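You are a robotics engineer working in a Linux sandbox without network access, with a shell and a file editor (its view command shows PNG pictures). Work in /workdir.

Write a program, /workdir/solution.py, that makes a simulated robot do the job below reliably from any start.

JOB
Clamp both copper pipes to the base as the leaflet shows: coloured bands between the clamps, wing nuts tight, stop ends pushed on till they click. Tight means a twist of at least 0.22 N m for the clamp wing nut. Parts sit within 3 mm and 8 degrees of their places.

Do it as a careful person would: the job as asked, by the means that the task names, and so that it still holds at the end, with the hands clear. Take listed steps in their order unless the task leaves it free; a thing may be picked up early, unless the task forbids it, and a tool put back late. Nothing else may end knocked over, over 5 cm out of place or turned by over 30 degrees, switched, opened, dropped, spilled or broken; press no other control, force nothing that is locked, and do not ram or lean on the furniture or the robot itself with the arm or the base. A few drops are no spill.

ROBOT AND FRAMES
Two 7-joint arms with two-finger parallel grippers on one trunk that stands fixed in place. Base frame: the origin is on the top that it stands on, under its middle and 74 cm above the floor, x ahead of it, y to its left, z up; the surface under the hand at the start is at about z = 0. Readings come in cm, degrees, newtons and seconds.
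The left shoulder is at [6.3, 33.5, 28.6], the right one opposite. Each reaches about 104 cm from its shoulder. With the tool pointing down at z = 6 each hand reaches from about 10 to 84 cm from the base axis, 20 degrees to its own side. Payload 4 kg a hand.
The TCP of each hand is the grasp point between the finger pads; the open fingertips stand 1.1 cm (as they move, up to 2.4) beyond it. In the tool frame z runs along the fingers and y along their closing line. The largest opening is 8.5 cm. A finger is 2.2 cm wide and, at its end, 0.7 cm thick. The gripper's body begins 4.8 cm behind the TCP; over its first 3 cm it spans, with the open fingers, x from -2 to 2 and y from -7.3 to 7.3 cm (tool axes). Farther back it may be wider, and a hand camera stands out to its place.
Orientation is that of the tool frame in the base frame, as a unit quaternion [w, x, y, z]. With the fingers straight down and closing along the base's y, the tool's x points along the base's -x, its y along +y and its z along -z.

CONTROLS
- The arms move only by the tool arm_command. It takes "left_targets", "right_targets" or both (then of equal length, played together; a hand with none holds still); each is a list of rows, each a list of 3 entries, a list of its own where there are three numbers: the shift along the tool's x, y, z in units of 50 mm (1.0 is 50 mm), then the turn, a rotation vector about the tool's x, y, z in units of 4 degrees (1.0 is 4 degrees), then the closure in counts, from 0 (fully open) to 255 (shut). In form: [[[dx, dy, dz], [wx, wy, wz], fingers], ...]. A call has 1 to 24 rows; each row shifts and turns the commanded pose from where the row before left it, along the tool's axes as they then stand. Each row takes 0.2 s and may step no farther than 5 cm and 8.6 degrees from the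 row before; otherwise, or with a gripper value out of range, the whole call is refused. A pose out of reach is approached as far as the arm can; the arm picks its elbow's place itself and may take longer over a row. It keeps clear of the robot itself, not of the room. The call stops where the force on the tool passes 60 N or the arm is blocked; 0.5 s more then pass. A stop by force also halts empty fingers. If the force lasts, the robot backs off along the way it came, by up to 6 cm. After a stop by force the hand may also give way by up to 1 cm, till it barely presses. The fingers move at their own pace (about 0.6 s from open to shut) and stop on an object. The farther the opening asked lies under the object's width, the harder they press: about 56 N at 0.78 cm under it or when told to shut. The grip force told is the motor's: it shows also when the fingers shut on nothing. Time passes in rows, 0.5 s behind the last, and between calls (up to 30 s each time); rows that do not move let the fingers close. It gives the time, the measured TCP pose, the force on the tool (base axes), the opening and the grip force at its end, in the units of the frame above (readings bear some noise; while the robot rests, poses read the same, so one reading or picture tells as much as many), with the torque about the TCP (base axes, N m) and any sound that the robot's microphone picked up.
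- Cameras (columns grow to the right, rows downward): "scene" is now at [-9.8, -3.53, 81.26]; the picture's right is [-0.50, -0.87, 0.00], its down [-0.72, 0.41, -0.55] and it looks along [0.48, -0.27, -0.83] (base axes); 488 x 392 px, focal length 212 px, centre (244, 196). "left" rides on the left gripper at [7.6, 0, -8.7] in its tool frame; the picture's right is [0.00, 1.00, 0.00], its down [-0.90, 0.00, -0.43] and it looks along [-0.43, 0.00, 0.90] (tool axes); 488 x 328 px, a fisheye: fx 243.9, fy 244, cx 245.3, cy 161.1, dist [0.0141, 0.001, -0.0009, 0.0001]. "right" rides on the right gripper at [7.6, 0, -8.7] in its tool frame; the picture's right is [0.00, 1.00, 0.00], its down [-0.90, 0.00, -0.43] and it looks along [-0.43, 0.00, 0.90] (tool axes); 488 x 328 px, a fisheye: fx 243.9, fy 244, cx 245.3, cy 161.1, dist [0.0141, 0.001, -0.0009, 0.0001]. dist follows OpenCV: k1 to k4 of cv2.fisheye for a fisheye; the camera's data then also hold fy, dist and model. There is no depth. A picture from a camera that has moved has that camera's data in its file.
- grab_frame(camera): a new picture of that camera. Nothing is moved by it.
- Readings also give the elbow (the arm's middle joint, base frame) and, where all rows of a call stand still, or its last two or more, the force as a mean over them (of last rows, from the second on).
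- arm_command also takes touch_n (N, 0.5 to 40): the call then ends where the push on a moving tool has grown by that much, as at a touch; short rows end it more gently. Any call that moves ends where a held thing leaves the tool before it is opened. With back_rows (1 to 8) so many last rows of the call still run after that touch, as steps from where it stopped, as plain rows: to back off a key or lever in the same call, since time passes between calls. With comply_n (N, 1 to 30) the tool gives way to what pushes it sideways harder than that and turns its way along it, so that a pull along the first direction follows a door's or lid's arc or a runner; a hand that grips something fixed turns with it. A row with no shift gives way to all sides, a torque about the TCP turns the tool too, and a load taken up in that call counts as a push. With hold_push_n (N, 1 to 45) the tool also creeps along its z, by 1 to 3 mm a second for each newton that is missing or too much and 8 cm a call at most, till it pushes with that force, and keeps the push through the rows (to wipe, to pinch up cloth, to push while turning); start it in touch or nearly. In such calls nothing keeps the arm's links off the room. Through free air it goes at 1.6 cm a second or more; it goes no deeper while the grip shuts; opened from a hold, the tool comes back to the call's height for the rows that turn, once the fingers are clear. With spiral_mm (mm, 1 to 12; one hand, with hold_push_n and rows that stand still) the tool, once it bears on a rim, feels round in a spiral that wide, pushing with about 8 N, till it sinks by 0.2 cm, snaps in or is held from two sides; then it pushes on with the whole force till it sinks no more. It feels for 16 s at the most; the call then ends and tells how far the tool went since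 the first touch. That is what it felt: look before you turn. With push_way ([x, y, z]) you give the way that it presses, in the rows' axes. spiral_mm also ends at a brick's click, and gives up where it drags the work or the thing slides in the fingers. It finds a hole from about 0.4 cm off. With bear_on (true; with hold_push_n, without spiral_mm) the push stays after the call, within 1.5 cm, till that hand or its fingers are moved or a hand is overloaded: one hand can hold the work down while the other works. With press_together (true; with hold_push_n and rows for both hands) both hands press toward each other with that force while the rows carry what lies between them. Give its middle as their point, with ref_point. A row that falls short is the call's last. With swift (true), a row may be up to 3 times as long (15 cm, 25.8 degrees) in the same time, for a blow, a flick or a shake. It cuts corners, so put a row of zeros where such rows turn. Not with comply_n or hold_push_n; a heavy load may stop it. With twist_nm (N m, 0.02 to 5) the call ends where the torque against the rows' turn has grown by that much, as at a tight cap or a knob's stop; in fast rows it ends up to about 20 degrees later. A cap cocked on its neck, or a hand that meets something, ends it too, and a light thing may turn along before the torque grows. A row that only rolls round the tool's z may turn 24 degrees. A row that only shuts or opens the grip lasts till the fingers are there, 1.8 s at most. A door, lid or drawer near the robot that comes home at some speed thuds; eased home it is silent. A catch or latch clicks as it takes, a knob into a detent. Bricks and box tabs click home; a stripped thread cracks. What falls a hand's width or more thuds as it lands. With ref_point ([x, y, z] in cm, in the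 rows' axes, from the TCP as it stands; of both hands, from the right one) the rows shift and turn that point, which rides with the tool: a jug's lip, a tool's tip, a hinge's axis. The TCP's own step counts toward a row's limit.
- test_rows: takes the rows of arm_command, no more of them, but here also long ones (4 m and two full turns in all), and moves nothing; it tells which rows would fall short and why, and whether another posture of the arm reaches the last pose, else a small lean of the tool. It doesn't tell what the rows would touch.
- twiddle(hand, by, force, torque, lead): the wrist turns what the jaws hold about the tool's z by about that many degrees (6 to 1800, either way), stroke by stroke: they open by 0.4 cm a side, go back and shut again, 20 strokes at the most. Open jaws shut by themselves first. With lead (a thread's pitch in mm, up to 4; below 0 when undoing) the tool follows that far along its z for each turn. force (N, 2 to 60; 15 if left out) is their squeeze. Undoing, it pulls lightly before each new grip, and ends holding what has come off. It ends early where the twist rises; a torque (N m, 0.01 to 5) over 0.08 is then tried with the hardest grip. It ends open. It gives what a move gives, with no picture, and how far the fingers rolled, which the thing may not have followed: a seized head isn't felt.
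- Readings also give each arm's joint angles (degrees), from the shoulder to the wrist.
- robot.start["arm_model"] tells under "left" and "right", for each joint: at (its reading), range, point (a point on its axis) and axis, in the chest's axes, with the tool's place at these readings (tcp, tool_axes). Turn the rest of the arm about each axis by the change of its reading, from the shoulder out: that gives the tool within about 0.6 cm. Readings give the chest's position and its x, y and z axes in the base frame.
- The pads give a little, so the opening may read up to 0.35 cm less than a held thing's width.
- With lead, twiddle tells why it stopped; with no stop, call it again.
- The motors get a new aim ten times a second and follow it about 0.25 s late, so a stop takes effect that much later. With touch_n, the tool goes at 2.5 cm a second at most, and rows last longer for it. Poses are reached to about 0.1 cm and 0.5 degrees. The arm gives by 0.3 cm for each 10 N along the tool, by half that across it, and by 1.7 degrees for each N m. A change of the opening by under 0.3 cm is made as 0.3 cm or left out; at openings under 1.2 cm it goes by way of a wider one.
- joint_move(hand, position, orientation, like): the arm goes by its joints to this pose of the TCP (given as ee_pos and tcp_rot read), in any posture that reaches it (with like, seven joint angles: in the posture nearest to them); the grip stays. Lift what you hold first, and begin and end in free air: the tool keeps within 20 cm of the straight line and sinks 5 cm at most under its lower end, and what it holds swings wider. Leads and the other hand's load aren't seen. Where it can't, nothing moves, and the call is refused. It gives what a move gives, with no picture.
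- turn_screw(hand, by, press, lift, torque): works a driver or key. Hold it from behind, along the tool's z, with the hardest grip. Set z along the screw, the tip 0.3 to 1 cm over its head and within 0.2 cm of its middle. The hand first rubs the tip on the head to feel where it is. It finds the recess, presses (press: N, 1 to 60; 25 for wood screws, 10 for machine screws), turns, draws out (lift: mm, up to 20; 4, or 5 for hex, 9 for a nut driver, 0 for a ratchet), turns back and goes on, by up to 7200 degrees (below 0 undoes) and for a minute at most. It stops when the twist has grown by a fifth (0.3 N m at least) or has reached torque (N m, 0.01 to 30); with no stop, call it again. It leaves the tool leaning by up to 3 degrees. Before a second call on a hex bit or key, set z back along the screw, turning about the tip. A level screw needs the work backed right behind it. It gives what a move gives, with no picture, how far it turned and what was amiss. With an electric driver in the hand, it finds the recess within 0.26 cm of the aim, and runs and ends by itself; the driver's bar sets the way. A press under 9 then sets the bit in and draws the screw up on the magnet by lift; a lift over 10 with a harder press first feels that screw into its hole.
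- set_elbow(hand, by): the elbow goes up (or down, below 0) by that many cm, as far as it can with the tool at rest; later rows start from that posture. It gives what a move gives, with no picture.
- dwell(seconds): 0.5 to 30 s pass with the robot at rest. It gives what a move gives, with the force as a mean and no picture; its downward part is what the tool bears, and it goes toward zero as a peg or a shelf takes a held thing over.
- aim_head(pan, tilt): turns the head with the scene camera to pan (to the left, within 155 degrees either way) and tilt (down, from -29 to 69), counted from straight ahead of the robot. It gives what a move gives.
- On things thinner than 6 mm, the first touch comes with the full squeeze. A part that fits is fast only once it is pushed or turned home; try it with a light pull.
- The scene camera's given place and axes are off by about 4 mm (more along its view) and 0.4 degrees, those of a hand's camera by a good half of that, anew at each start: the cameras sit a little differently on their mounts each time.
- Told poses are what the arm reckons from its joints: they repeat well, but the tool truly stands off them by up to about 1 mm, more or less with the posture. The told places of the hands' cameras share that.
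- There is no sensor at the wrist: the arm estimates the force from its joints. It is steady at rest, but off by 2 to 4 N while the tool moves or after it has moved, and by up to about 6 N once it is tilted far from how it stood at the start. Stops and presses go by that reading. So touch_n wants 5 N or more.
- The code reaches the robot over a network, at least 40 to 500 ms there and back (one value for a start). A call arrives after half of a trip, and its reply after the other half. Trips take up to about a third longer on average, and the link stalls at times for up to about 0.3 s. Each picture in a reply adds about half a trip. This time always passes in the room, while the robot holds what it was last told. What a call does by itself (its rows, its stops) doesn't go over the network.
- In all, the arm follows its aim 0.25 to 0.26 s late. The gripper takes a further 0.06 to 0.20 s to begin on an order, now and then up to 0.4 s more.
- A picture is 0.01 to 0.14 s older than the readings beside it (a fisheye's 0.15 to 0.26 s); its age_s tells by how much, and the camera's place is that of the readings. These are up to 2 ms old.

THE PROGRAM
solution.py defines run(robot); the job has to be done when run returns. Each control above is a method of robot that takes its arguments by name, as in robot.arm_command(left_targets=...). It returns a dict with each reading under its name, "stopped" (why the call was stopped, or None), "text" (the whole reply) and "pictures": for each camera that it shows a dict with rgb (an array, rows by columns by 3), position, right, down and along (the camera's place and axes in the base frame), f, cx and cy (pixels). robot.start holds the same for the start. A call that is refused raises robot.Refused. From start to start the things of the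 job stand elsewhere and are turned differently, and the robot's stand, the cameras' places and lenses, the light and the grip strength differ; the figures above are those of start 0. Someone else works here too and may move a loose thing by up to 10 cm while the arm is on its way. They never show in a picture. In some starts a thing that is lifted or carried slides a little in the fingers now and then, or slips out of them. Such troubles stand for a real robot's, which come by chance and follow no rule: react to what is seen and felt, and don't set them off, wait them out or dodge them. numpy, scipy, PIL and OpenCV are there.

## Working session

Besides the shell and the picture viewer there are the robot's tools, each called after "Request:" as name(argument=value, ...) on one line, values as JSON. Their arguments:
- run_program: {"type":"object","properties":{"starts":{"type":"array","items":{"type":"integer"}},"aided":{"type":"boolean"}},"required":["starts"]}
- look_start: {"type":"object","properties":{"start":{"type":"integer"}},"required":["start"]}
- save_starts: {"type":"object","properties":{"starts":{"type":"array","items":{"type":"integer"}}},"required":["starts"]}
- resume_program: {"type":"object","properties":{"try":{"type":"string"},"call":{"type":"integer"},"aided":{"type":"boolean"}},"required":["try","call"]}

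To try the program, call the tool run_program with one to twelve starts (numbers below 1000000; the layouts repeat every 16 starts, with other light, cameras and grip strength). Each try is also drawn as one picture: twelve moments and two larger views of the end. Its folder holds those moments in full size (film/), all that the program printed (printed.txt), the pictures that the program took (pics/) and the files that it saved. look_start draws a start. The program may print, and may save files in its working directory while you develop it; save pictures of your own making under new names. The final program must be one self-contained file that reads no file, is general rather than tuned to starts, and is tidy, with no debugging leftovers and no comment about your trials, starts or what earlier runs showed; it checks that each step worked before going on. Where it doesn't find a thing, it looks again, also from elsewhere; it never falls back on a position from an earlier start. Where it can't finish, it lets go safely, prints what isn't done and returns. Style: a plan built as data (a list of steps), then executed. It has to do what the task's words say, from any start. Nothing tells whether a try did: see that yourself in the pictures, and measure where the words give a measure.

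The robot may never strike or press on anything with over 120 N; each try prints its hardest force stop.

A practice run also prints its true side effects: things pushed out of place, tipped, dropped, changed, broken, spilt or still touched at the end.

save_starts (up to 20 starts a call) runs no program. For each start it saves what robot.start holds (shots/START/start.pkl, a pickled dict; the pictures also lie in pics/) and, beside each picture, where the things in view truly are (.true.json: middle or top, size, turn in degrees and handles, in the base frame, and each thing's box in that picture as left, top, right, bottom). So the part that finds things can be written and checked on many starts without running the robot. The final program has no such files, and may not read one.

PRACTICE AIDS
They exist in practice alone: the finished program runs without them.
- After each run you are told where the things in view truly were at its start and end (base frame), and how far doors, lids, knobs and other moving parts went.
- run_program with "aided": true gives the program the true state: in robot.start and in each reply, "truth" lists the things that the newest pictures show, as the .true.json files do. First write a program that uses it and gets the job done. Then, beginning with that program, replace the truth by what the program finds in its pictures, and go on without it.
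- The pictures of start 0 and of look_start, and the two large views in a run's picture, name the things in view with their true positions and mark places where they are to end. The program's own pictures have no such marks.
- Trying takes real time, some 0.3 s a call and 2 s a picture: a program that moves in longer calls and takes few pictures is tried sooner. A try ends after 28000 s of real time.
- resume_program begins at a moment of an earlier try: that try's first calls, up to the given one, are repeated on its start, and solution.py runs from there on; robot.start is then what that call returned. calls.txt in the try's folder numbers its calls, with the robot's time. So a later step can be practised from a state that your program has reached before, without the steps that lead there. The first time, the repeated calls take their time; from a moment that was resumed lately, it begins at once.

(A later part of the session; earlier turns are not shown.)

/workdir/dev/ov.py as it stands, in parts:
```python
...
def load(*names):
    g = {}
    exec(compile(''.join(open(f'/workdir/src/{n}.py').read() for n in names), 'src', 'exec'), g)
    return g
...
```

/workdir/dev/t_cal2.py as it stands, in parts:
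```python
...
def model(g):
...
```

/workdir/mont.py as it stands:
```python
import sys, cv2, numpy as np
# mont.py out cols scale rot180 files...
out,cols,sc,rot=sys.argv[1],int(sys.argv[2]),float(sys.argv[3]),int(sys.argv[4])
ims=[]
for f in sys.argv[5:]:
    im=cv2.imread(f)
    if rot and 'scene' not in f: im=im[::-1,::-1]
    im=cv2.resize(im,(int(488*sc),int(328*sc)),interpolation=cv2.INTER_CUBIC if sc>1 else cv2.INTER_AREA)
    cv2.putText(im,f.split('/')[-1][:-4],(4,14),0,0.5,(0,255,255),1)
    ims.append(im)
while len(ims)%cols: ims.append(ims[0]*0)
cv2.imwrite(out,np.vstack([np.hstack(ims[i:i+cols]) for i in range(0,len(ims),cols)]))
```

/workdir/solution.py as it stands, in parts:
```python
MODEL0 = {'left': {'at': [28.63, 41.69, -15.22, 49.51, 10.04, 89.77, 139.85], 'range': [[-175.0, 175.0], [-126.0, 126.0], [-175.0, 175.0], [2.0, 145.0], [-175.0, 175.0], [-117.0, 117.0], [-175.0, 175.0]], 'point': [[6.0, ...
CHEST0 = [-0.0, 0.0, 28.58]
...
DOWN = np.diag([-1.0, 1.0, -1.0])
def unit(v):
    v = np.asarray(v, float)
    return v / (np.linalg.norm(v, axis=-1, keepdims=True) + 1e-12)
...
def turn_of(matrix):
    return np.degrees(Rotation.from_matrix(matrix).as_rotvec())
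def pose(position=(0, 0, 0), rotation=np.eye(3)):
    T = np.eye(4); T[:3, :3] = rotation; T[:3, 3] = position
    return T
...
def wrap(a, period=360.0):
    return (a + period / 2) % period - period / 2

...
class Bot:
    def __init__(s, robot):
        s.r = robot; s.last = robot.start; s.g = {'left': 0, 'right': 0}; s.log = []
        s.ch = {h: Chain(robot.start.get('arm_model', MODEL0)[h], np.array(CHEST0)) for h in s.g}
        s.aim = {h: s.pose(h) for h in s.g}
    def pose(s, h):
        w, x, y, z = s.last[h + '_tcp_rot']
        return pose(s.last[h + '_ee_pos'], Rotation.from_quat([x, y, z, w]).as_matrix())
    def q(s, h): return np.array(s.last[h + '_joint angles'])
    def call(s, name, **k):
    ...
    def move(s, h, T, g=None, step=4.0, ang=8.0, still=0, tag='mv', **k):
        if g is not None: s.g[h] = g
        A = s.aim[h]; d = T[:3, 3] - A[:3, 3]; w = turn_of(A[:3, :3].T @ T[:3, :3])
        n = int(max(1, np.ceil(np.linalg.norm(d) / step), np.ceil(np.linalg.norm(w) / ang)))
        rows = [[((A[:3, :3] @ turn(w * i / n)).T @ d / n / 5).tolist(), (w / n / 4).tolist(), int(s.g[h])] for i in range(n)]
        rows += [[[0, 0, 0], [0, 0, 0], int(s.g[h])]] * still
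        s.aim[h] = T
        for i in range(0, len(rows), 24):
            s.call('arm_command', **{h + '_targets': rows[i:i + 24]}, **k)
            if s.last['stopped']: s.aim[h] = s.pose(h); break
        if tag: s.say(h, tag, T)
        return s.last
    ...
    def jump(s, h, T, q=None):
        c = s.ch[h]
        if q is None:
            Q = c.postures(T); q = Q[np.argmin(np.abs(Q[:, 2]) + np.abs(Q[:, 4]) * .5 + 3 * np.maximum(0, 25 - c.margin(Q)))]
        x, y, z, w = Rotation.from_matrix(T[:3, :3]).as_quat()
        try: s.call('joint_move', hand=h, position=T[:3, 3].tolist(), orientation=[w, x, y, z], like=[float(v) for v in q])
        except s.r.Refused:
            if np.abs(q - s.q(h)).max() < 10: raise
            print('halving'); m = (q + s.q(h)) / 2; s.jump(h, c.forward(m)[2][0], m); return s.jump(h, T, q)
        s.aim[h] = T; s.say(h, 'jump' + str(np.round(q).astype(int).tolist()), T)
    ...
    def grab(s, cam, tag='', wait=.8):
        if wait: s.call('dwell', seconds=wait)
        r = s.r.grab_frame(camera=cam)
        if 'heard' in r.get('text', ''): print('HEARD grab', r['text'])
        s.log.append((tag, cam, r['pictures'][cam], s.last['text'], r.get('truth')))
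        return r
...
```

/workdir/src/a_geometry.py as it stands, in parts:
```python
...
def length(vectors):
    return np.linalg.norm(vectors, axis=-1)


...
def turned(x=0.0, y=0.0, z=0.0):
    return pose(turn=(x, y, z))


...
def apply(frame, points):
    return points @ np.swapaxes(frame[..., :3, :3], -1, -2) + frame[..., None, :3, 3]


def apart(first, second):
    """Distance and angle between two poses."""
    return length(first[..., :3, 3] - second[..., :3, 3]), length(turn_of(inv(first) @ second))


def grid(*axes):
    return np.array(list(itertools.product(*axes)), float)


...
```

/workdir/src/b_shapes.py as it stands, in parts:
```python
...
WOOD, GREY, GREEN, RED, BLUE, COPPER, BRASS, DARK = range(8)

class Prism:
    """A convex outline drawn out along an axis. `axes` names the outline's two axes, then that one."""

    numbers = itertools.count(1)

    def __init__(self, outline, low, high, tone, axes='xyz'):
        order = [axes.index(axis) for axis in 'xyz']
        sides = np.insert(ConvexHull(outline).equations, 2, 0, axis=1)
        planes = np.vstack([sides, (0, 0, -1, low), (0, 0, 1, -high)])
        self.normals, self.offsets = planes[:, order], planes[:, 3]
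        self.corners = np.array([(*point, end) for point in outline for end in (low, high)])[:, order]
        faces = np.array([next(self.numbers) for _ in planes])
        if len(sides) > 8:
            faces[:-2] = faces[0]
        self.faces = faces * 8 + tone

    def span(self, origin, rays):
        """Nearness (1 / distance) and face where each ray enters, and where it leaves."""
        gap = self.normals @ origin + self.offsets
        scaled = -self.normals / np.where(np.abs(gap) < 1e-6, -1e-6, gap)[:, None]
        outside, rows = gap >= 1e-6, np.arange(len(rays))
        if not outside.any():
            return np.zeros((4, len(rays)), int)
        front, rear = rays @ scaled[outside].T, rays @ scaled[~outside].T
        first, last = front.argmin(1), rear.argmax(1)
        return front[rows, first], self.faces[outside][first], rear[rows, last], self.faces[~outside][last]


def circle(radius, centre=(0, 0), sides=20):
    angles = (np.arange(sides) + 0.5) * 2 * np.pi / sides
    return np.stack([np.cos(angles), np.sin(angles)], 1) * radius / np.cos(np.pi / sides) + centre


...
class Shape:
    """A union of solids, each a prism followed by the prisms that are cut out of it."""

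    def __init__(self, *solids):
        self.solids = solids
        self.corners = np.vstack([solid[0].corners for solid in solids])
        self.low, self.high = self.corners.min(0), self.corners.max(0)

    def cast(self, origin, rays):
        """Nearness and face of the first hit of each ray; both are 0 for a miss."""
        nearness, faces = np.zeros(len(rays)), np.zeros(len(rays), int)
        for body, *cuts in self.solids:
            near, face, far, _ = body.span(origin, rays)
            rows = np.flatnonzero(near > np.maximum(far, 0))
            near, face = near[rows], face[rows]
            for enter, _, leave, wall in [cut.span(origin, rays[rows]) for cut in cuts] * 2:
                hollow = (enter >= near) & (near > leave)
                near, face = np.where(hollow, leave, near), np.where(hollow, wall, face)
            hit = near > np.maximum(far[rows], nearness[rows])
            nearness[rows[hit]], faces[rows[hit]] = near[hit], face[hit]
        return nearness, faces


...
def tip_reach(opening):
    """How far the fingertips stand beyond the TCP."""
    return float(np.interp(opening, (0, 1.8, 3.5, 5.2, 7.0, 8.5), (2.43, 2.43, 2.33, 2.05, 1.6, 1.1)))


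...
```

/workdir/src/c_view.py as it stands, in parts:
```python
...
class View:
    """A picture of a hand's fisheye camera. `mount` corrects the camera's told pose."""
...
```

View /workdir/v/a.png

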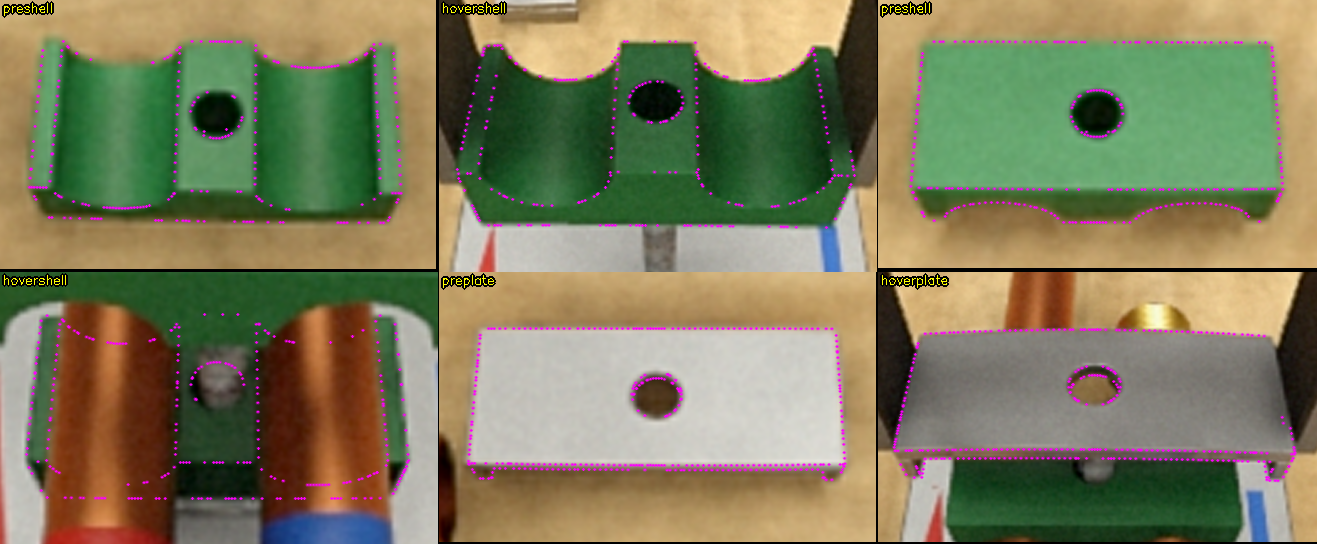

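View /workdir/v/b.png

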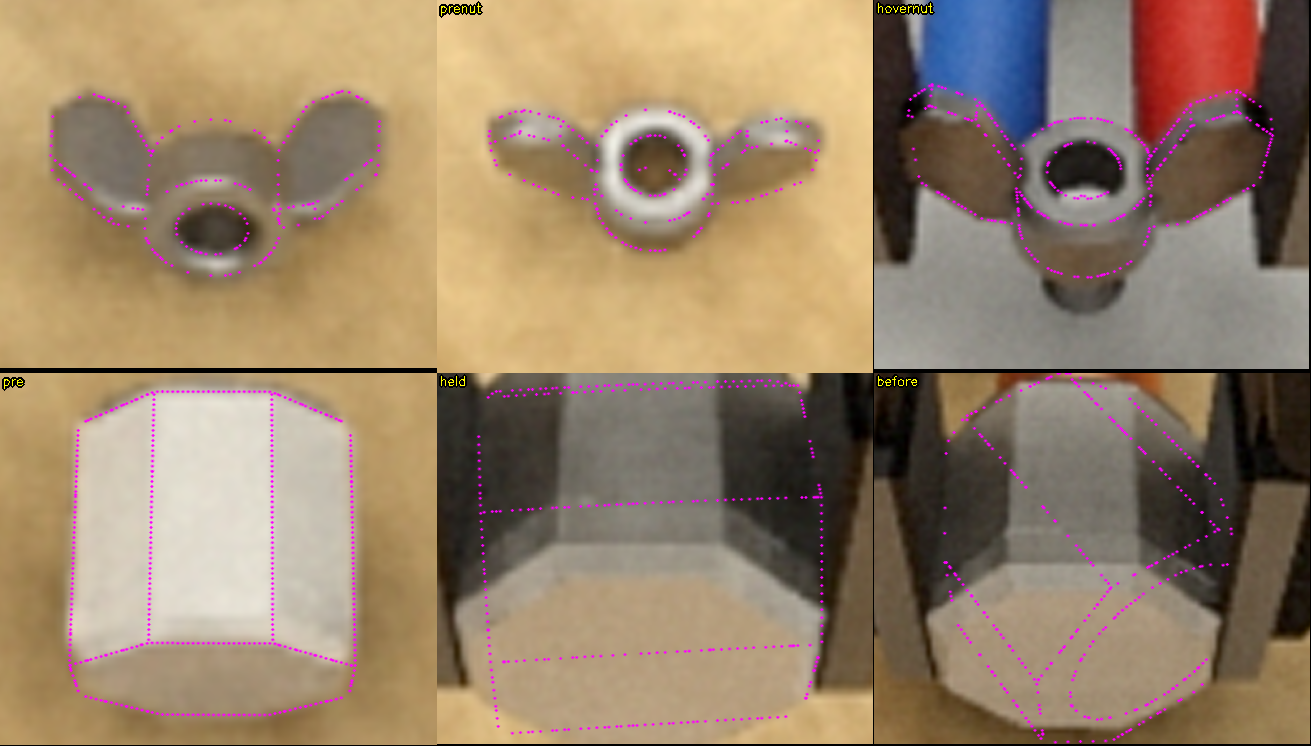

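```bash
cd /workdir; python3 - <<'E'
s=open('src/b_shapes.py').read()
a=s.index('class Prism:'); b=s.index('    def span(')
s=s[:a]+'''class Convex:
    """The hull of outlines (corners, height) stacked along an axis. `axes` names their two axes, then that one."""

    numbers = itertools.count(1)

    def __init__(self, layers, tone, axes='xyz'):
        corners = np.array([(*corner, height) for outline, height in layers for corner in outline])
        planes = np.unique(ConvexHull(corners).equations.round(5), axis=0)
        faces = np.array([next(self.numbers) for _ in planes])
        if len(layers[0][0]) > 8:
            sides = np.abs(planes[:, 2]) < 0.9
            faces[sides] = faces[sides][0]
        order = [axes.index(axis) for axis in 'xyz']
        self.corners, self.normals, self.offsets = corners[:, order], planes[:, order], planes[:, 3]
        self.faces = faces * 8 + tone

'''+s[b:]
s=s.replace('def circle(','''def prism(outline, low, high, tone, axes='xyz'):
    return Convex([(outline, low), (outline, high)], tone, axes)


def circle(''').replace('Prism(','prism(').replace('each a prism followed by the prisms that','each a convex body followed by those that')
s=s.replace("[prism(circle(0.75), 0, 1.0, GREY), prism(circle(0.4), -1, 2, GREY)]","[Convex([(circle(0.8), 0), (circle(0.7), 1)], GREY), prism(circle(0.43), -1, 2, GREY)]")
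open('src/b_shapes.py','w').write(s)
E
cat > src/e_arm.py <<'E'


# ---------------------------------------------------------------- arms and their room

class Mishap(Exception):
    """Something did not go as planned; the step may be tried again."""


class Chain:
    """An arm's kinematics, for stacks of postures."""

    def __init__(self, model, chest):
        self.zero = np.array(model['at'], float)
        self.low, self.high = np.array(model['range'], float).T
        self.points = np.array(model['point']) + chest
        self.axes = unit(model['axis'])
        self.skews = np.array([np.cross(np.eye(3), axis) for axis in self.axes])
        self.tool = pose(np.array(model['tcp']) + chest, turn_of(np.transpose(model['tool_axes'])))
        self.spin = np.sign(self.axes[6] @ self.tool[:3, 2])

    def forward(self, postures):
        """The joints' points and axes and the tool's pose."""
        angles = np.radians(np.atleast_2d(postures) - self.zero)[:, :, None, None]
        frame = np.tile(np.eye(4), (len(angles), 1, 1))
        points, axes = np.empty((2, len(angles), 7, 3))
        for i, skew in enumerate(self.skews):
            rotation = frame[:, :3, :3]
            points[:, i], axes[:, i] = rotation @ self.points[i] + frame[:, :3, 3], rotation @ self.axes[i]
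            rotation = rotation @ (np.eye(3) + np.sin(angles[:, i]) * skew + (1 - np.cos(angles[:, i])) * (skew @ skew))
            frame[:, :3, :3], frame[:, :3, 3] = rotation, points[:, i] - rotation @ self.points[i]
        return points, axes, frame @ self.tool

    def solve(self, goals, postures, swing=1.0, rounds=8):
        """Postures near the given ones that reach the goals, and which of them do."""
        postures = np.array(postures, float)
        weights = np.array([1, 1, swing, 1, 1, 1, 1])[:, None]
        for _ in range(rounds):
            points, axes, tools = self.forward(postures)
            error = np.hstack([(goals[:, :3, 3] - tools[:, :3, 3]) / 30, np.radians(turn_of(goals @ inv(tools)))])
            rates = np.concatenate([np.cross(axes, tools[:, None, :3, 3] - points) / 30, axes], 2)
            damping = (1e-5 + 0.05 * length(error) ** 2)[:, None, None] * np.eye(6)
            matrix = np.swapaxes(rates, 1, 2) @ (rates * weights) + damping
            postures += np.degrees((rates * weights) @ np.linalg.solve(matrix, error[..., None]))[..., 0]
        return postures, length(error) < 2e-3

    def postures(self, goals):
        """Elbow-up postures for the goals, each with the index of its goal."""
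        seeds = grid(range(len(goals)), (0, -25, 25, -50, 50, -80, 80), (-60, 60))
        index, swing, roll = seeds[:, 0].astype(int), seeds[:, 1], seeds[:, 2]
        goals = goals[index]
        wrist = goals[:, :3, 3] - length(self.tool[:3, 3] - self.points[5]) * goals[:, :3, 2] - self.points[1]
        postures = np.tile([0.0, 35, 0, 100, 0, 50, 0], (len(goals), 1))
        postures[:, 0] = np.sign(self.axes[0, 2]) * np.degrees(np.arctan2(wrist[:, 1], wrist[:, 0])) + swing / 2
        postures[:, 2], postures[:, 4] = swing, roll
        rest = inv(self.forward(postures)[2]) @ goals
        postures[:, 6] = self.spin * np.degrees(np.arctan2(rest[:, 1, 0] - rest[:, 0, 1], rest[:, 0, 0] + rest[:, 1, 1]))
        postures, reached = self.solve(goals, postures, swing=0.02, rounds=22)
        flipped = postures * (1, 1, 1, 1, 1, -1, 1) + (0, 0, 0, 0, 180, 0, 180)
        postures, index = wrap(np.vstack([postures, flipped])), np.tile(index, 2)
        keep = np.tile(reached, 2) & (self.margin(postures) > 3)
        return postures[keep], index[keep]

    def margin(self, postures):
        return np.minimum(postures - self.low, self.high - postures).min(-1)

    def spheres(self, postures, opening, load=()):
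        """Centres and radii of spheres round the hand, its load, the forearm and (the last four) the upper arm."""
        y, z = opening / 2, tip_reach(opening)
        hand = [(x, side * (y + 0.38), z - back, 0.4) for side in (-1, 1) for x in (-0.6, 0.6) for back in (0.4, 1.5, 2.6)]
        for side in (-1, 1):
            hand += [(0, side * (y + 1.4), z - 5, 1.6), (0, side * (2.3 + 0.7 * y), -5.4, 2.2), (5.5, side * 2.8, -15.5, 2.8)]
        hand += [(0, 0, -8.8, 4), (0, 0, -12, 4.2), (7.8, 0, -9.8, 2.4), (-4.6, 0, -13.5, 2.8), (0, 0, -17, 5), (0, 0, -23, 5)]
        hand = np.array(hand + list(load))
        points, _, tools = self.forward(postures)
        blend = np.array([[0, 0, 0, 1], [0, 1 / 3, 0, 2 / 3], [0, 2 / 3, 0, 1 / 3], [0, 1, 0, 0],
                          [0.25, 0.75, 0, 0], [0.5, 0.5, 0, 0], [0.75, 0.25, 0, 0]])
        centres = np.concatenate([apply(tools, hand[:, :3]), blend @ points[:, (1, 3, 4, 5)]], 1)
        return centres, np.r_[hand[:, 3], 6.2, 5.5, 5.5, 7, 6, 5.5, 5.5]


def box(frame, low, high):
    low, high = np.array(low, float), np.array(high, float)
    return frame @ pose((low + high) / 2), (high - low) / 2


class Room:
    """What an arm has to keep clear of: boxes (pose, half size) and the spheres of the other arm."""

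    def __init__(self, boxes, other):
        frames = inv(np.array([frame for frame, _ in boxes]))
        self.axes = frames[:, :3, :3].reshape(-1, 3).T
        self.origins = frames[:, :3, 3]
        self.halves = np.array([half for _, half in boxes])
        self.other = other

    def clearance(self, centres, radii):
        """The smallest gap for each posture's spheres."""
        beyond = np.abs((centres @ self.axes).reshape(centres.shape[:2] + (-1, 3)) + self.origins) - self.halves
        gaps = (length(np.maximum(beyond, 0)) + np.minimum(beyond.max(-1), 0)).min(-1)
        gaps = np.minimum(gaps, (length(centres[:, :, None] - self.other[0]) - self.other[1] - 2).min(-1))
        own = length(centres[:, :-7, None] - centres[:, None, -3:]) - radii[-3:] - 1
        gaps[:, :-7] = np.minimum(gaps[:, :-7], own.min(-1))
        return (gaps - radii).min(1)


class Link:
    """The robot with its newest readings."""

    def __init__(self, robot):
        self.robot = robot
        self.readings = dict(robot.start)

    def call(self, control, **arguments):
        reply = getattr(self.robot, control)(**arguments)
        self.readings.update(reply)
        return reply


class Arm:
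    """One arm with its gripper and camera."""

    def __init__(self, link, name):
        self.link, self.name = link, name
        self.chain = Chain(link.readings['arm_model'][name], np.array(link.readings['chest position']))
        self.side = np.sign(self.chain.points[0, 1])
        self.mount = np.eye(4)
        self.closure = 0
        self.load = []

    def read(self, what):
        return np.array(self.link.readings[f'{self.name}_{what}'], float)

    @property
    def tool(self):
        rotation = Rotation.from_quat(np.roll(self.read('tcp_rot'), -1))
        return pose(self.read('ee_pos'), np.degrees(rotation.as_rotvec()))

    @property
    def joints(self):
        return self.read('joint angles')

    @property
    def opening(self):
        return float(self.read('opening'))

    def send(self, control, guarded=False, **arguments):
        """Give an order. Returns the reply; an unforeseen stop or a lost load is a mishap."""
        reply = self.link.call(control, **arguments)
        reason = reply.get('stopped')
        if reason and (not guarded or 'left the tool' in reason):
            raise Mishap(reason)
        return reply

    def play(self, steps, **guards):
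        """Play steps (shift, turn) in the tool's axes, 0.2 s each. Returns the last reply."""
        rows = [[list(np.divide(shift, 5.0)), list(np.divide(turn, 4.0)), self.closure] for shift, turn in steps]
        for first in range(0, len(rows), 24):
            reply = self.send('arm_command', bool(guards), **{f'{self.name}_targets': rows[first:first + 24]}, **guards)
            if reply.get('stopped'):
                break
        return reply

    def move(self, goal, pace=2.5, rest=0, **guards):
        """Move the tool straight to the goal, `pace` cm a step at most."""
        change = inv(self.tool) @ goal
        shift, turn = change[:3, 3], turn_of(change)
        count = int(max(length(shift) / pace, length(turn) / 7)) + 1
        steps = [(shift @ pose(turn=turn * i / count)[:3, :3] / count, turn / count) for i in range(count)]
        return self.play(steps + [(0 * X, 0 * X)] * rest, **guards)

    def touch(self, goal, force, pace=0.4):
        """Move toward the goal till something is touched. Tells whether something was."""
        return bool(self.move(goal, pace, touch_n=force).get('stopped'))

    def settle(self, goal, tolerance=0.04):
        """Move to the goal and correct what is left over."""
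        for _ in range(5):
            self.move(goal, rest=2)
            distance, angle = apart(self.tool, goal)
            if distance < tolerance and angle < 0.6:
                return
        if distance > 0.3 or angle > 2:
            raise Mishap('the arm falls short of its aim')

    def grip(self, opening):
        self.closure = int(np.clip(round((8.5 - opening) * 30), 0, 255))
        self.play([(0 * X, 0 * X)])

    def wait(self, seconds):
        self.link.call('dwell', seconds=seconds)

    def look(self):
        self.wait(0.6)
        picture = self.link.call('grab_frame', camera=self.name)['pictures'][self.name]
        return View(picture, self.tool, self.opening, self.mount)

    def ease(self, ways, room, openings, load=(), roll=0.0):
        """For each way (a pose to travel to, then poses to move through): its cost and the posture to begin with.

        `roll` is a turn about the tool's axis for which the wrist has to have room at the end.
        """
        ways, chain = np.array(ways), self.chain
        first, index = chain.postures(ways[:, 0])
        costs, best = np.full(len(ways), np.inf), np.zeros((len(ways), 7))
        if not len(first):
            return costs, best
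        cost = np.abs(first) @ (0, 0, 0.3, 0, 0.2, 0, 0.05) + 0.15 * np.abs(first - self.joints).max(1) + 40 * (first[:, 5] < 0)
        postures, worst = first, np.zeros(len(first))
        for i in range(ways.shape[1]):
            postures, reached = chain.solve(ways[index, i], postures)
            margin = np.minimum(chain.margin(postures), np.abs(postures[:, (3, 5)]).min(1) - 5)
            margin = np.minimum(margin, chain.margin(postures + chain.spin * roll * np.eye(7)[6]))
            gap = np.min([room.clearance(*chain.spheres(postures, opening, load)) for opening in openings], 0)
            worst = np.maximum(worst, np.where(reached & (margin > 3) & (gap > 0), 4 * np.maximum(0, 18 - margin), np.inf))
        for row in np.argsort(-(cost + worst)):
            costs[index[row]], best[index[row]] = cost[row] + worst[row], first[row]
        return costs, best

    def path(self, goal, room):
        """Postures from the present one to the goal, straight lines between which keep clear of the room."""
        start, chance = self.joints, np.random.default_rng(0)

        def gaps(postures):
            return room.clearance(*self.chain.spheres(postures, self.opening, self.load))

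        def free(route):
            counts = np.abs(np.diff(route, axis=0)).max(1) // 3 + 3
            postures = np.vstack([np.linspace(a, b, int(n)) for a, b, n in zip(route, route[1:], counts)])
            near_ends = np.minimum(ends[0] + np.abs(postures - start).max(1) / 25, ends[1] + np.abs(postures - goal).max(1) / 25)
            return self.chain.margin(postures[1:]).min() > 0 and (gaps(postures) > np.minimum(2.0, near_ends - 0.6)).all()

        ends = gaps(np.array([start, goal]))
        routes = [np.array([start, goal])]
        for size in np.linspace(0.2, 1.5, 400):
            vias = np.linspace(start, goal, chance.choice((3, 4)))
            vias[1:-1] += size * chance.normal((0, -10, 0, 0, 0, 0, 0), (20, 15, 10, 20, 15, 25, 40), vias[1:-1].shape)
            routes.append(vias)
        for route in sorted(routes, key=lambda route: length(np.diff(route, axis=0)).sum()):
            if free(route):
                return route
        raise Mishap('no free way for the arm')

    def travel(self, goal, posture, room):
        """Go through free air to the goal, in the given posture."""
        route = self.path(posture, room)
        stops = [stop for a, b in zip(route, route[1:])
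                 for stop in np.linspace(a, b, int(np.abs(b - a)[:6].max() / 45) + 2)[1:]]
        for stop, tool in zip(stops, [*self.chain.forward(stops)[2][:-1], goal]):
            self.swing(tool, stop)

    def swing(self, goal, posture):
        orientation = np.roll(Rotation.from_matrix(goal[:3, :3]).as_quat(), 1)
        try:
            self.send('joint_move', hand=self.name, position=goal[:3, 3].tolist(), orientation=orientation.tolist(),
                      like=posture.tolist())
        except self.link.robot.Refused as refusal:
            if np.abs(posture - self.joints).max() < 12:
                raise Mishap(str(refusal))
            middle = (posture + self.joints) / 2
            self.swing(self.chain.forward(middle)[2][0], middle)
            self.swing(goal, posture)
E
cat > dev/log.py <<'E'


# ---- development only: logging
import pickle, time, sys
LOG = []; TAG = ['']; OUT = open('trace.txt', 'w')
def trace(*a):
    print(*a, file=OUT); OUT.flush()
def rnd(v, n=2): return np.round(np.asarray(v, float), n).tolist()
_call = Link.call
def logged_call(self, control, **k):
    try: r = _call(self, control, **k)
    except Exception as e:
        trace('   REFUSED', control, str(e)[:200]); raise
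    self.n = getattr(self, 'n', 0) + 1
    if control == 'grab_frame':
        h = k['camera']; R = self.readings
        LOG.append(dict(tag=TAG[0], hand=h, n=self.n, pic=r['pictures'][h], truth=r.get('truth'), **{q: R.get(h + '_' + q) for q in ('ee_pos', 'tcp_rot', 'opening', 'joint angles')}))
    if r.get('stopped') or r.get('heard'): trace('   call', self.n, control, r.get('t'), r.get('stopped'), r.get('heard'))
    return r
Link.call = logged_call
def save_log(): pickle.dump(LOG, open('log.pkl', 'wb'))
E
cat > dev/d1.py <<'E'
I4 = np.eye(4)
def run(robot):
    link = Link(robot); arms = [Arm(link, h) for h in ('left', 'right')]
    fixed = [box(I4, (-200, -200, -50), (200, 200, 0)), box(I4, (-5.5, -5.5, 0), (5.5, 5.5, 8)), box(I4, (-4, -2.8, 6), (8, 2.8, 12)), box(pose((-1, 0, 10), (0, -7, 0)), (-3.5, -3.5, 0), (3.5, 3.5, 80))]
    fixed += [box(pose((6, s * 33, 0)), (-4.8, -4.8, 0), (4.8, 4.8, 33)) for s in (-1, 1)]
    def go(a, Ts, low=7):
        o = arms[1 - arms.index(a)]; c, r = o.chain.spheres(o.joints, 8.5)
        room = Room(fixed + [box(I4, (-200, -200, 0), (200, 200, low))], (c[0], r))
        cost, Q = a.ease([[T] for T in Ts], room, [8.5]); i = cost.argmin()
        if cost[i] > 1e4: trace('unreachable', TAG[0]); return None
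        try: a.travel(Ts[i], Q[i], room)
        except Mishap as m: trace('mishap', m); return None
        return Ts[i]
    park = lambda a: go(a, [pose((25, 62 * a.side, 30)) @ DOWN])
    park(arms[1]); TAG[0] = 'survey'; things = []
    def note():
        for t in LOG[-1]['truth']:
            if not any(t['name'] == u['name'] and length(np.subtract(t['centre'], u['centre'])) < 1 for u in things): things.append(t)
    for a in arms:
        for x, y in ((43, 12), (43, 36), (40, 60), (22, 60), (24, 36), (22, 12)):
            if go(a, [pose((x, y * a.side, 30)) @ DOWN]) is not None: a.look(); note()
        park(a)
    B = [t for t in things if t['name'].endswith('base')][0]['centre']
    L = [t for t in things if 'leaflet' in t['name']][0]
    fixed.append(box(pose((L['centre'][0] - 11, L['centre'][1], 0), (0, 36, 0)), (0, -26, 0), (20, 26, 34)))
    for a in arms:
        TAG[0] = 'cal'; T = go(a, [pose((B[0], B[1], 15)) @ DOWN]); q = a.joints
        for j7 in (-110, 0, 110) if q[6] < 0 else (110, 0, -110):
            G = T @ turned(z=a.chain.spin * (j7 - q[6])); a.swing(G, np.r_[q[:6], j7]); a.look()
        for t in things:
            c = np.array(t['centre']); n = t['name']
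            if (c[1] > B[1] * .5) != (a.side > 0): continue
            TAG[0] = n
            if 'nut' in n or 'stop' in n or 'plate' in n or 'shell' in n or 'banded' in n:
                yaw = t['yaw'] + 90 * ('nut' in n)
                Ts = [pose((c[0], c[1], 10.5), (0, 0, yaw + d)) @ DOWN for d in (0, 180)]
                for option in ([[T] for T in Ts] if 'stop' in n or 'nut' in n else [Ts]):
                    if go(a, option, 6) is not None: a.look()
        park(a)
    pickle.dump(things, open('things.pkl', 'wb')); save_log(); print(link.readings['t'], len(things))
E
cat src/a_*.py src/b_*.py src/c_*.py src/e_*.py dev/log.py dev/d1.py > solution.py
cat > dev/fake.py <<'E'
import sys, pickle, numpy as np, json, os
from scipy.spatial.transform import Rotation
import importlib.util
os.chdir('/tmp')
spec=importlib.util.spec_from_file_location('sol','/workdir/solution.py'); sol=importlib.util.module_from_spec(spec); sys.modules['sol']=sol; spec.loader.exec_module(sol)
class Fake:
    class Refused(Exception): pass
    def __init__(s,start):
        s.start=pickle.load(open(f'/workdir/shots/{start}/start.pkl','rb')); s.r=dict(s.start); s.r['text']=''
        s.ch={h:sol.Chain(s.start['arm_model'][h],np.array(s.start['chest position'])) for h in('left','right')}
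        s.q={h:np.array(s.start[h+'_joint angles']) for h in s.ch}; s.t=0
        s.truth=json.load(open(f'/workdir/shots/{start}/pics/000_scene.true.json'))['things']+[dict(name='base',centre=[33,-18,0])]
    def out(s):
        s.r=dict(s.r); s.r['t']=round(s.t,1)
        for h in s.ch:
            T=s.ch[h].forward(s.q[h])[2][0]; x,y,z,w=Rotation.from_matrix(T[:3,:3]).as_quat()
            s.r.update({h+'_ee_pos':T[:3,3].round(2).tolist(),h+'_tcp_rot':[w,x,y,z],h+'_joint angles':s.q[h].tolist()})
        return s.r
    def joint_move(s,hand,position,orientation,like):
        s.t+=np.abs(np.array(like)-s.q[hand]).max()/16; s.q[hand]=np.array(like); print(hand,np.round(position),np.round(like)); return s.out()
    def dwell(s,seconds): s.t+=seconds; return s.out()
    def grab_frame(s,camera): return {'pictures':s.start['pictures'],'truth':s.truth}
sol.run(Fake(int(sys.argv[1])))
E
time python3 dev/fake.py 0 | tail -42; cat /tmp/trace.txt
```

```text
right [ 27. -60.  33.] [ -38.    4.   16.   98.   -1.   77. -122.]
right [ 25. -62.  30.] [ -56.    6.    1.  101.   -0.   73. -123.]
left [43. 12. 30.] [ 29.  17.  -1.  88.   0.  75. 150.]
left [22. 12. 30.] [ 53.  -5.   1. 113.   0.  72. 128.]
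right [ 40. -60.  30.] [ -38.   18.    1.   86.   -0.   76. -141.]
right [ 22. -60.  30.] [ -59.    2.    1.  106.   -0.   72. -120.]
right [ 24. -36.  30.] [ -47.  -19.  -24.  121.   -8.   77. -154.]
right [ 25. -62.  30.] [ -58.    6.   -1.  101.    0.   73. -123.]
mishap no free way for the arm
mishap no free way for the arm
mishap no free way for the arm
mishap no free way for the arm
mishap no free way for the arm
mishap no free way for the arm
mishap no free way for the arm
mishap no free way for the arm
unreachable calTraceback (most recent call last):
  File "/workdir/dev/fake.py", line 23, in <module>
    sol.run(Fake(int(sys.argv[1])))
    ~~~~~~~^^^^^^^^^^^^^^^^^^^^^^^^
  File "/workdir/solution.py", line 664, in run
    G = T @ turned(z=a.chain.spin * (j7 - q[6])); a.swing(G, np.r_[q[:6], j7]); a.look()
        ~~^~~~~~~~~~~~~~~~~~~~~~~~~~~~~~~~~~~~~~
ValueError: matmul: Input operand 0 does not have enough dimensions (has 0, gufunc core with signature (n?,k),(k,m?)->(n?,m?) requires 1)

real	0m21.818s
user	0m18.379s
sys	0m3.201s
```

```bash
cd /workdir; cat > /tmp/dbg.py <<'E'
import sys; sys.argv=['x','0']
src=open('/workdir/dev/fake.py').read().replace('sol.run(Fake(int(sys.argv[1])))','')
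exec(src); globals().update({k:v for k,v in vars(sol).items() if not k.startswith('__')})
link=Link(Fake(0)); a=Arm(link,'left'); I4=np.eye(4)
o=(np.array([[0,0,500.]]),np.array([1.]))
Q,_=a.chain.postures(np.array([pose((43,36,30))@DOWN, pose((33,-18,15))@DOWN,pose((25,62,30))@DOWN])); print(Q.round()[:8])
c,r=a.chain.spheres(Q,8.5)
own=length(c[:,:-7,None]-c[:,None,-3:])-r[-3:]-1-r[:-7,None]; print(own.min((1,2)).round(1))
for b in [box(pose((6,33,0)),(-4.8,-4.8,0),(4.8,4.8,33)),box(pose((-1, 0, 10), (0, -7, 0)), (-3.5, -3.5, 0), (3.5, 3.5, 80))]:
    print(Room([b],o).clearance(c,r).round(1))
E
python3 /tmp/dbg.py
```

```text
[[  17.   10.   26.   98.   -4.   73. -170.]
 [  16.   10.   24.   98.   -4.   73. -170.]
 [ -45.   16.  -51.   96.   12.   74.  171.]
 [  37.   12.   51.   99.  -10.   74. -164.]
 [  36.   12.   50.   98.   -9.   74. -164.]
 [ -58.   27.  -79.   96.   27.   80.  155.]
 [ -58.   29.  -81.   96.   29.   81.  154.]
 [  54.   21.   81.   99.  -22.   78. -149.]]
[18.5 18.5 18.5 18.4 18.4 17.7 17.5 17.7 17.7 26.3 26.3 26.2 26.2 26.1
 26.2 25.7 25.6 25.5 25.7 24.5 24.3 22.5 22.9 18.1 18.1 18.1 18.1 18.1
 18.1 17.9 17.9 18.1 18.1 17.1 17.  18.2 18.2 18.5 18.5 18.4 18.4 17.7
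 17.6 17.7 17.7 26.2 26.2 26.1 26.1 25.7 25.6 25.5 25.6 24.6 24.3 22.5
 22.9 17.9 17.9 17.1 17.  18.2 18.2]
[ 0.4  0.4  0.2  0.3  0.4 -0.5 -0.6 -0.2 -0.1 -2.  -2.1 -2.5 -2.5 -1.8
 -1.8 -2.7 -2.7 -1.5 -1.5 -2.1 -1.9 -0.8 -1.   0.5  0.5  0.5  0.5  0.5
  0.5  0.4  0.4  0.5  0.5 -0.1 -0.2  0.2  0.2  0.3  0.2  0.3  0.4 -0.5
 -0.6 -0.2 -0.1 -2.5 -2.5 -1.8 -1.8 -2.7 -2.7 -1.5 -1.5 -2.1 -1.9 -0.8
 -1.   0.4  0.4 -0.1 -0.2  0.2  0.2]
[18.5 18.5 18.5 18.4 18.4 17.7 17.5 17.7 17.7 15.6 16.  19.8 20.  10.6
 11.1 22.4 22.5  5.   5.6 23.2 23.3 -0.4  0.  18.1 18.1 18.1 18.1 18.1
 18.1 17.9 17.9 18.1 18.1 17.1 17.  18.2 18.2 18.5 18.5 18.4 18.4 17.7
 17.6 17.7 17.7 19.8 20.  10.6 11.1 22.4 22.5  5.   5.6 23.2 23.3 -0.4
  0.  17.9 17.9 17.1 17.  18.2 18.2]
```

```bash
cd /workdir; sed -i 's/\[0.25, 0.75, 0, 0\], \[0.5, 0.5, 0, 0\], \[0.75, 0.25, 0, 0\]/[0.2, 0.8, 0, 0], [0.4, 0.6, 0, 0], [0.58, 0.42, 0, 0]/' src/e_arm.py
sed -i 's/pose((25, 62 \* a.side, 30)) @ DOWN/pose((28, 62 * a.side, 30)) @ turned(x=180)/; s/((43, 12), (43, 36), (40, 60), (22, 60), (24, 36), (22, 12))/((45, 12), (45, 36), (42, 60), (22, 60), (27, 36), (25, 12))/; s/if go(a, \[pose((x, y \* a.side, 30)) @ DOWN\])/if go(a, [pose((x, y * a.side, 30)) @ turned(x=180)])/; s/T = go(a, \[pose((B\[0\], B\[1\], 15)) @ DOWN\])/T = go(a, [pose((B[0], B[1], 15)) @ turned(x=180)])/' dev/d1.py
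cat src/a_*.py src/b_*.py src/c_*.py src/e_*.py dev/log.py dev/d1.py > solution.py; time python3 dev/fake.py 0 | tail -62 | awk 'NR%2==0'; cat /tmp/trace.txt
```

```text
right [ 28. -62.  30.] [-54.   9.  -1.  98.   0.  73.  53.]
left [45. 36. 30.] [-4. 12.  1. 94. -0. 74.  5.]
left [22. 60. 30.] [-59.   2.   1. 106.  -0.  72.  60.]
left [27. 36. 30.] [ -9. -12.  -0. 118.  -0.  74.   9.]
left [25. 12. 30.] [ 47.  -2.  -1. 110.  -0.  72. -48.]
left [38. 44. 30.] [-20.   5.  -1. 102.   0.  73.  19.]
right [ 45. -42.  30.] [-13.  14.  -1.  91.   0.  75.  12.]
right [ 45. -36.  30.] [-5. 12. -1. 94.  0. 74.  4.]
right [ 22. -60.  30.] [-60.   2.  -1. 106.   0.  72.  60.]
right [ 27. -36.  30.] [ -9. -12.  -0. 118.  -0.  74.   9.]
right [ 25. -12.  30.] [ 47.  -2.  -1. 110.  -0.  72. -48.]
right [ 38. -44.  30.] [-20.   5.  -1. 102.   0.  73.  19.]
left [49. 44. 27.] [-15.  20.  -1.  89.   0.  70.  14.]
left [ 33. -18.  15.] [ 61.  44.  -1.  71.   1.  66. -62.]
left [ 33. -18.  15.] [61. 44. -1. 71.  1. 66.  0.]
left [29. -4. 13.] [ 57.  30.  -1. 103.   1.  47.  61.]
left [29.  2. 10.] [ 54.  27.   1. 115.  -1.  38. -51.]
left [34.  7. 10.] [  60.   28.   24.  115.  -17.   40. -146.]
left [15. -6. 10.] [ 77.  28.  -1. 112.   1.  40.  29.]
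left [15. -6. 10.] [  78.   28.    1.  112.   -1.   40. -150.]
left [44. 39. 23.] [-10.  15.  -0. 103.  -0.  62. -15.]
right [ 40. -40.  22.] [-13.  11.  -1. 111.   0.  57.  12.]
right [ 33. -18.  15.] [  28.   14.   -1.  125.    0.   42. -110.]
right [ 33. -18.  15.] [ 28.  14.  -1. 125.   0.  42. 110.]
right [ 33. -55.  10.] [-38.  24.   1. 121.  -1.  35.  97.]
right [ 32. -43.  10.] [-20.  17.   1. 133.  -1.  30. -63.]
right [ 28. -62.  30.] [-52.   9.   1.  98.  -0.  73.  53.]
unreachable clamp shell
unreachable clamp shell
unreachable clamp cover plate
unreachable pipe stop end
unreachable pipe stop end
real	0m1.848s
user	0m1.927s
sys	0m0.063s
```

```bash
cd /workdir; python3 - <<'E'
s=open('dev/d1.py').read()
s=s.replace("            if (c[1] > B[1] * .5) != (a.side > 0): continue\n","            far = Room(fixed, (np.array([[0, 0, 500.]]), np.ones(1)))\n            if arms[int(np.argmin([b.ease([[pose((c[0], c[1], 10.5)) @ turned(x=180)]], far, [8.5])[0][0] + abs(c[1] - 33 * b.side) for b in arms]))] is not a: continue\n")
open('dev/d1.py','w').write(s)
E
cat src/a_*.py src/b_*.py src/c_*.py src/e_*.py dev/log.py dev/d1.py > solution.py; python3 dev/fake.py 0 | tail -1; cat /tmp/trace.txt
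```

```text
220.2 17
unreachable clamp shell
unreachable pipe stop end
unreachable pipe stop end
```

Request:
run_program(starts=[2,4,5,7,8], aided=true)

```text
start 2: the program crashed; ended at 81 s after 48 calls; force stops 0; side effects: none; picture: runs/025_start2/film.png
truly, at the start (base frame, cm): 
truly, at the end (base frame, cm): 
Traceback (most recent call last):
  File "solution.py", line 658, in run
    B = [t for t in things if t['name'].endswith('base')][0]['centre']
        ~~~~~~~~~~~~~~~~~~~~~~~~~~~~~~~~~~~~~~~~~~~~~~~~~^^^
IndexError: list index out of range

start 4: the program crashed; ended at 91 s after 47 calls; force stops 0; side effects: none; picture: runs/025_start4/film.png
truly, at the start (base frame, cm): 
truly, at the end (base frame, cm): 
Traceback (most recent call last):
  File "solution.py", line 658, in run
    B = [t for t in things if t['name'].endswith('base')][0]['centre']
        ~~~~~~~~~~~~~~~~~~~~~~~~~~~~~~~~~~~~~~~~~~~~~~~~~^^^
IndexError: list index out of range

start 5: the program crashed; ended at 99 s after 49 calls; force stops 0; side effects: none; picture: runs/025_start5/film.png
truly, at the start (base frame, cm): 
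truly, at the end (base frame, cm): 
Traceback (most recent call last):
  File "solution.py", line 658, in run
    B = [t for t in things if t['name'].endswith('base')][0]['centre']
        ~~~~~~~~~~~~~~~~~~~~~~~~~~~~~~~~~~~~~~~~~~~~~~~~~^^^
IndexError: list index out of range

start 7: the program crashed; ended at 79 s after 49 calls; force stops 0; side effects: none; picture: runs/025_start7/film.png
truly, at the start (base frame, cm): 
truly, at the end (base frame, cm): 
Traceback (most recent call last):
  File "solution.py", line 658, in run
    B = [t for t in things if t['name'].endswith('base')][0]['centre']
        ~~~~~~~~~~~~~~~~~~~~~~~~~~~~~~~~~~~~~~~~~~~~~~~~~^^^
IndexError: list index out of range

start 8: the program crashed; ended at 89 s after 48 calls; force stops 0; side effects: none; picture: runs/025_start8/film.png
truly, at the start (base frame, cm): 
truly, at the end (base frame, cm): 
Traceback (most recent call last):
  File "solution.py", line 658, in run
    B = [t for t in things if t['name'].endswith('base')][0]['centre']
        ~~~~~~~~~~~~~~~~~~~~~~~~~~~~~~~~~~~~~~~~~~~~~~~~~^^^
IndexError: list index out of range
```

```bash
cd /workdir; python3 - <<'E'
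import pickle
L=pickle.load(open('runs/005_start1/log.pkl','rb'))
print({t['name'] for l in L for t in l[4] or []})
print([t for t in L[3][4] if 'base' in t['name']])
E
cat runs/025_start*/trace.txt; ls runs/025_start2 runs/025_start2/pics | head -30; python3 mont.py v/a.png 3 0.9 0 runs/025_start4/pics/0{08,11,14,17,20,23,29,32,35}_*.png 2>&1 | tail -1; ls runs/025_start4/pics/*.png
```

```text
{'red banded pipe', 'clamp shell', 'red pipe holder', 'blue pipe holder', 'clamp cover plate', 'blue banded pipe', 'pipe stop end', 'clamp base', 'pipe run leaflet', 'clamp wing nut'}
[{'name': 'clamp base', 'centre': [33.0, 22.0, 2.8], 'size': [20.0, 11.6, 5.6], 'yaw': -90.0, 'tilt': 0, 'foot_top_z': [0.0, 5.6]}]
runs/025_start2:
calls.txt
film
film.png
pics
printed.txt
solution.py
trace.txt

runs/025_start2/pics:
000_left.json
000_left.png
000_right.json
000_right.png
000_scene.json
000_scene.png
007_left.json
007_left.png
010_left.json
010_left.png
014_left.json
014_left.png
017_left.json
017_left.png
022_left.json
022_left.png
027_left.json
027_left.png
037_right.json
037_right.png

runs/025_start4/pics/000_left.png
runs/025_start4/pics/000_right.png
runs/025_start4/pics/000_scene.png
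runs/025_start4/pics/008_left.png
runs/025_start4/pics/012_left.png
runs/025_start4/pics/015_left.png
runs/025_start4/pics/019_left.png
runs/025_start4/pics/024_left.png
runs/025_start4/pics/029_left.png
runs/025_start4/pics/038_right.png
runs/025_start4/pics/042_right.png
runs/025_start4/pics/046_right.png
runs/025_start4/pics/049_right.png
runs/025_start4/pics/053_right.png
runs/025_start4/pics/058_right.png
```

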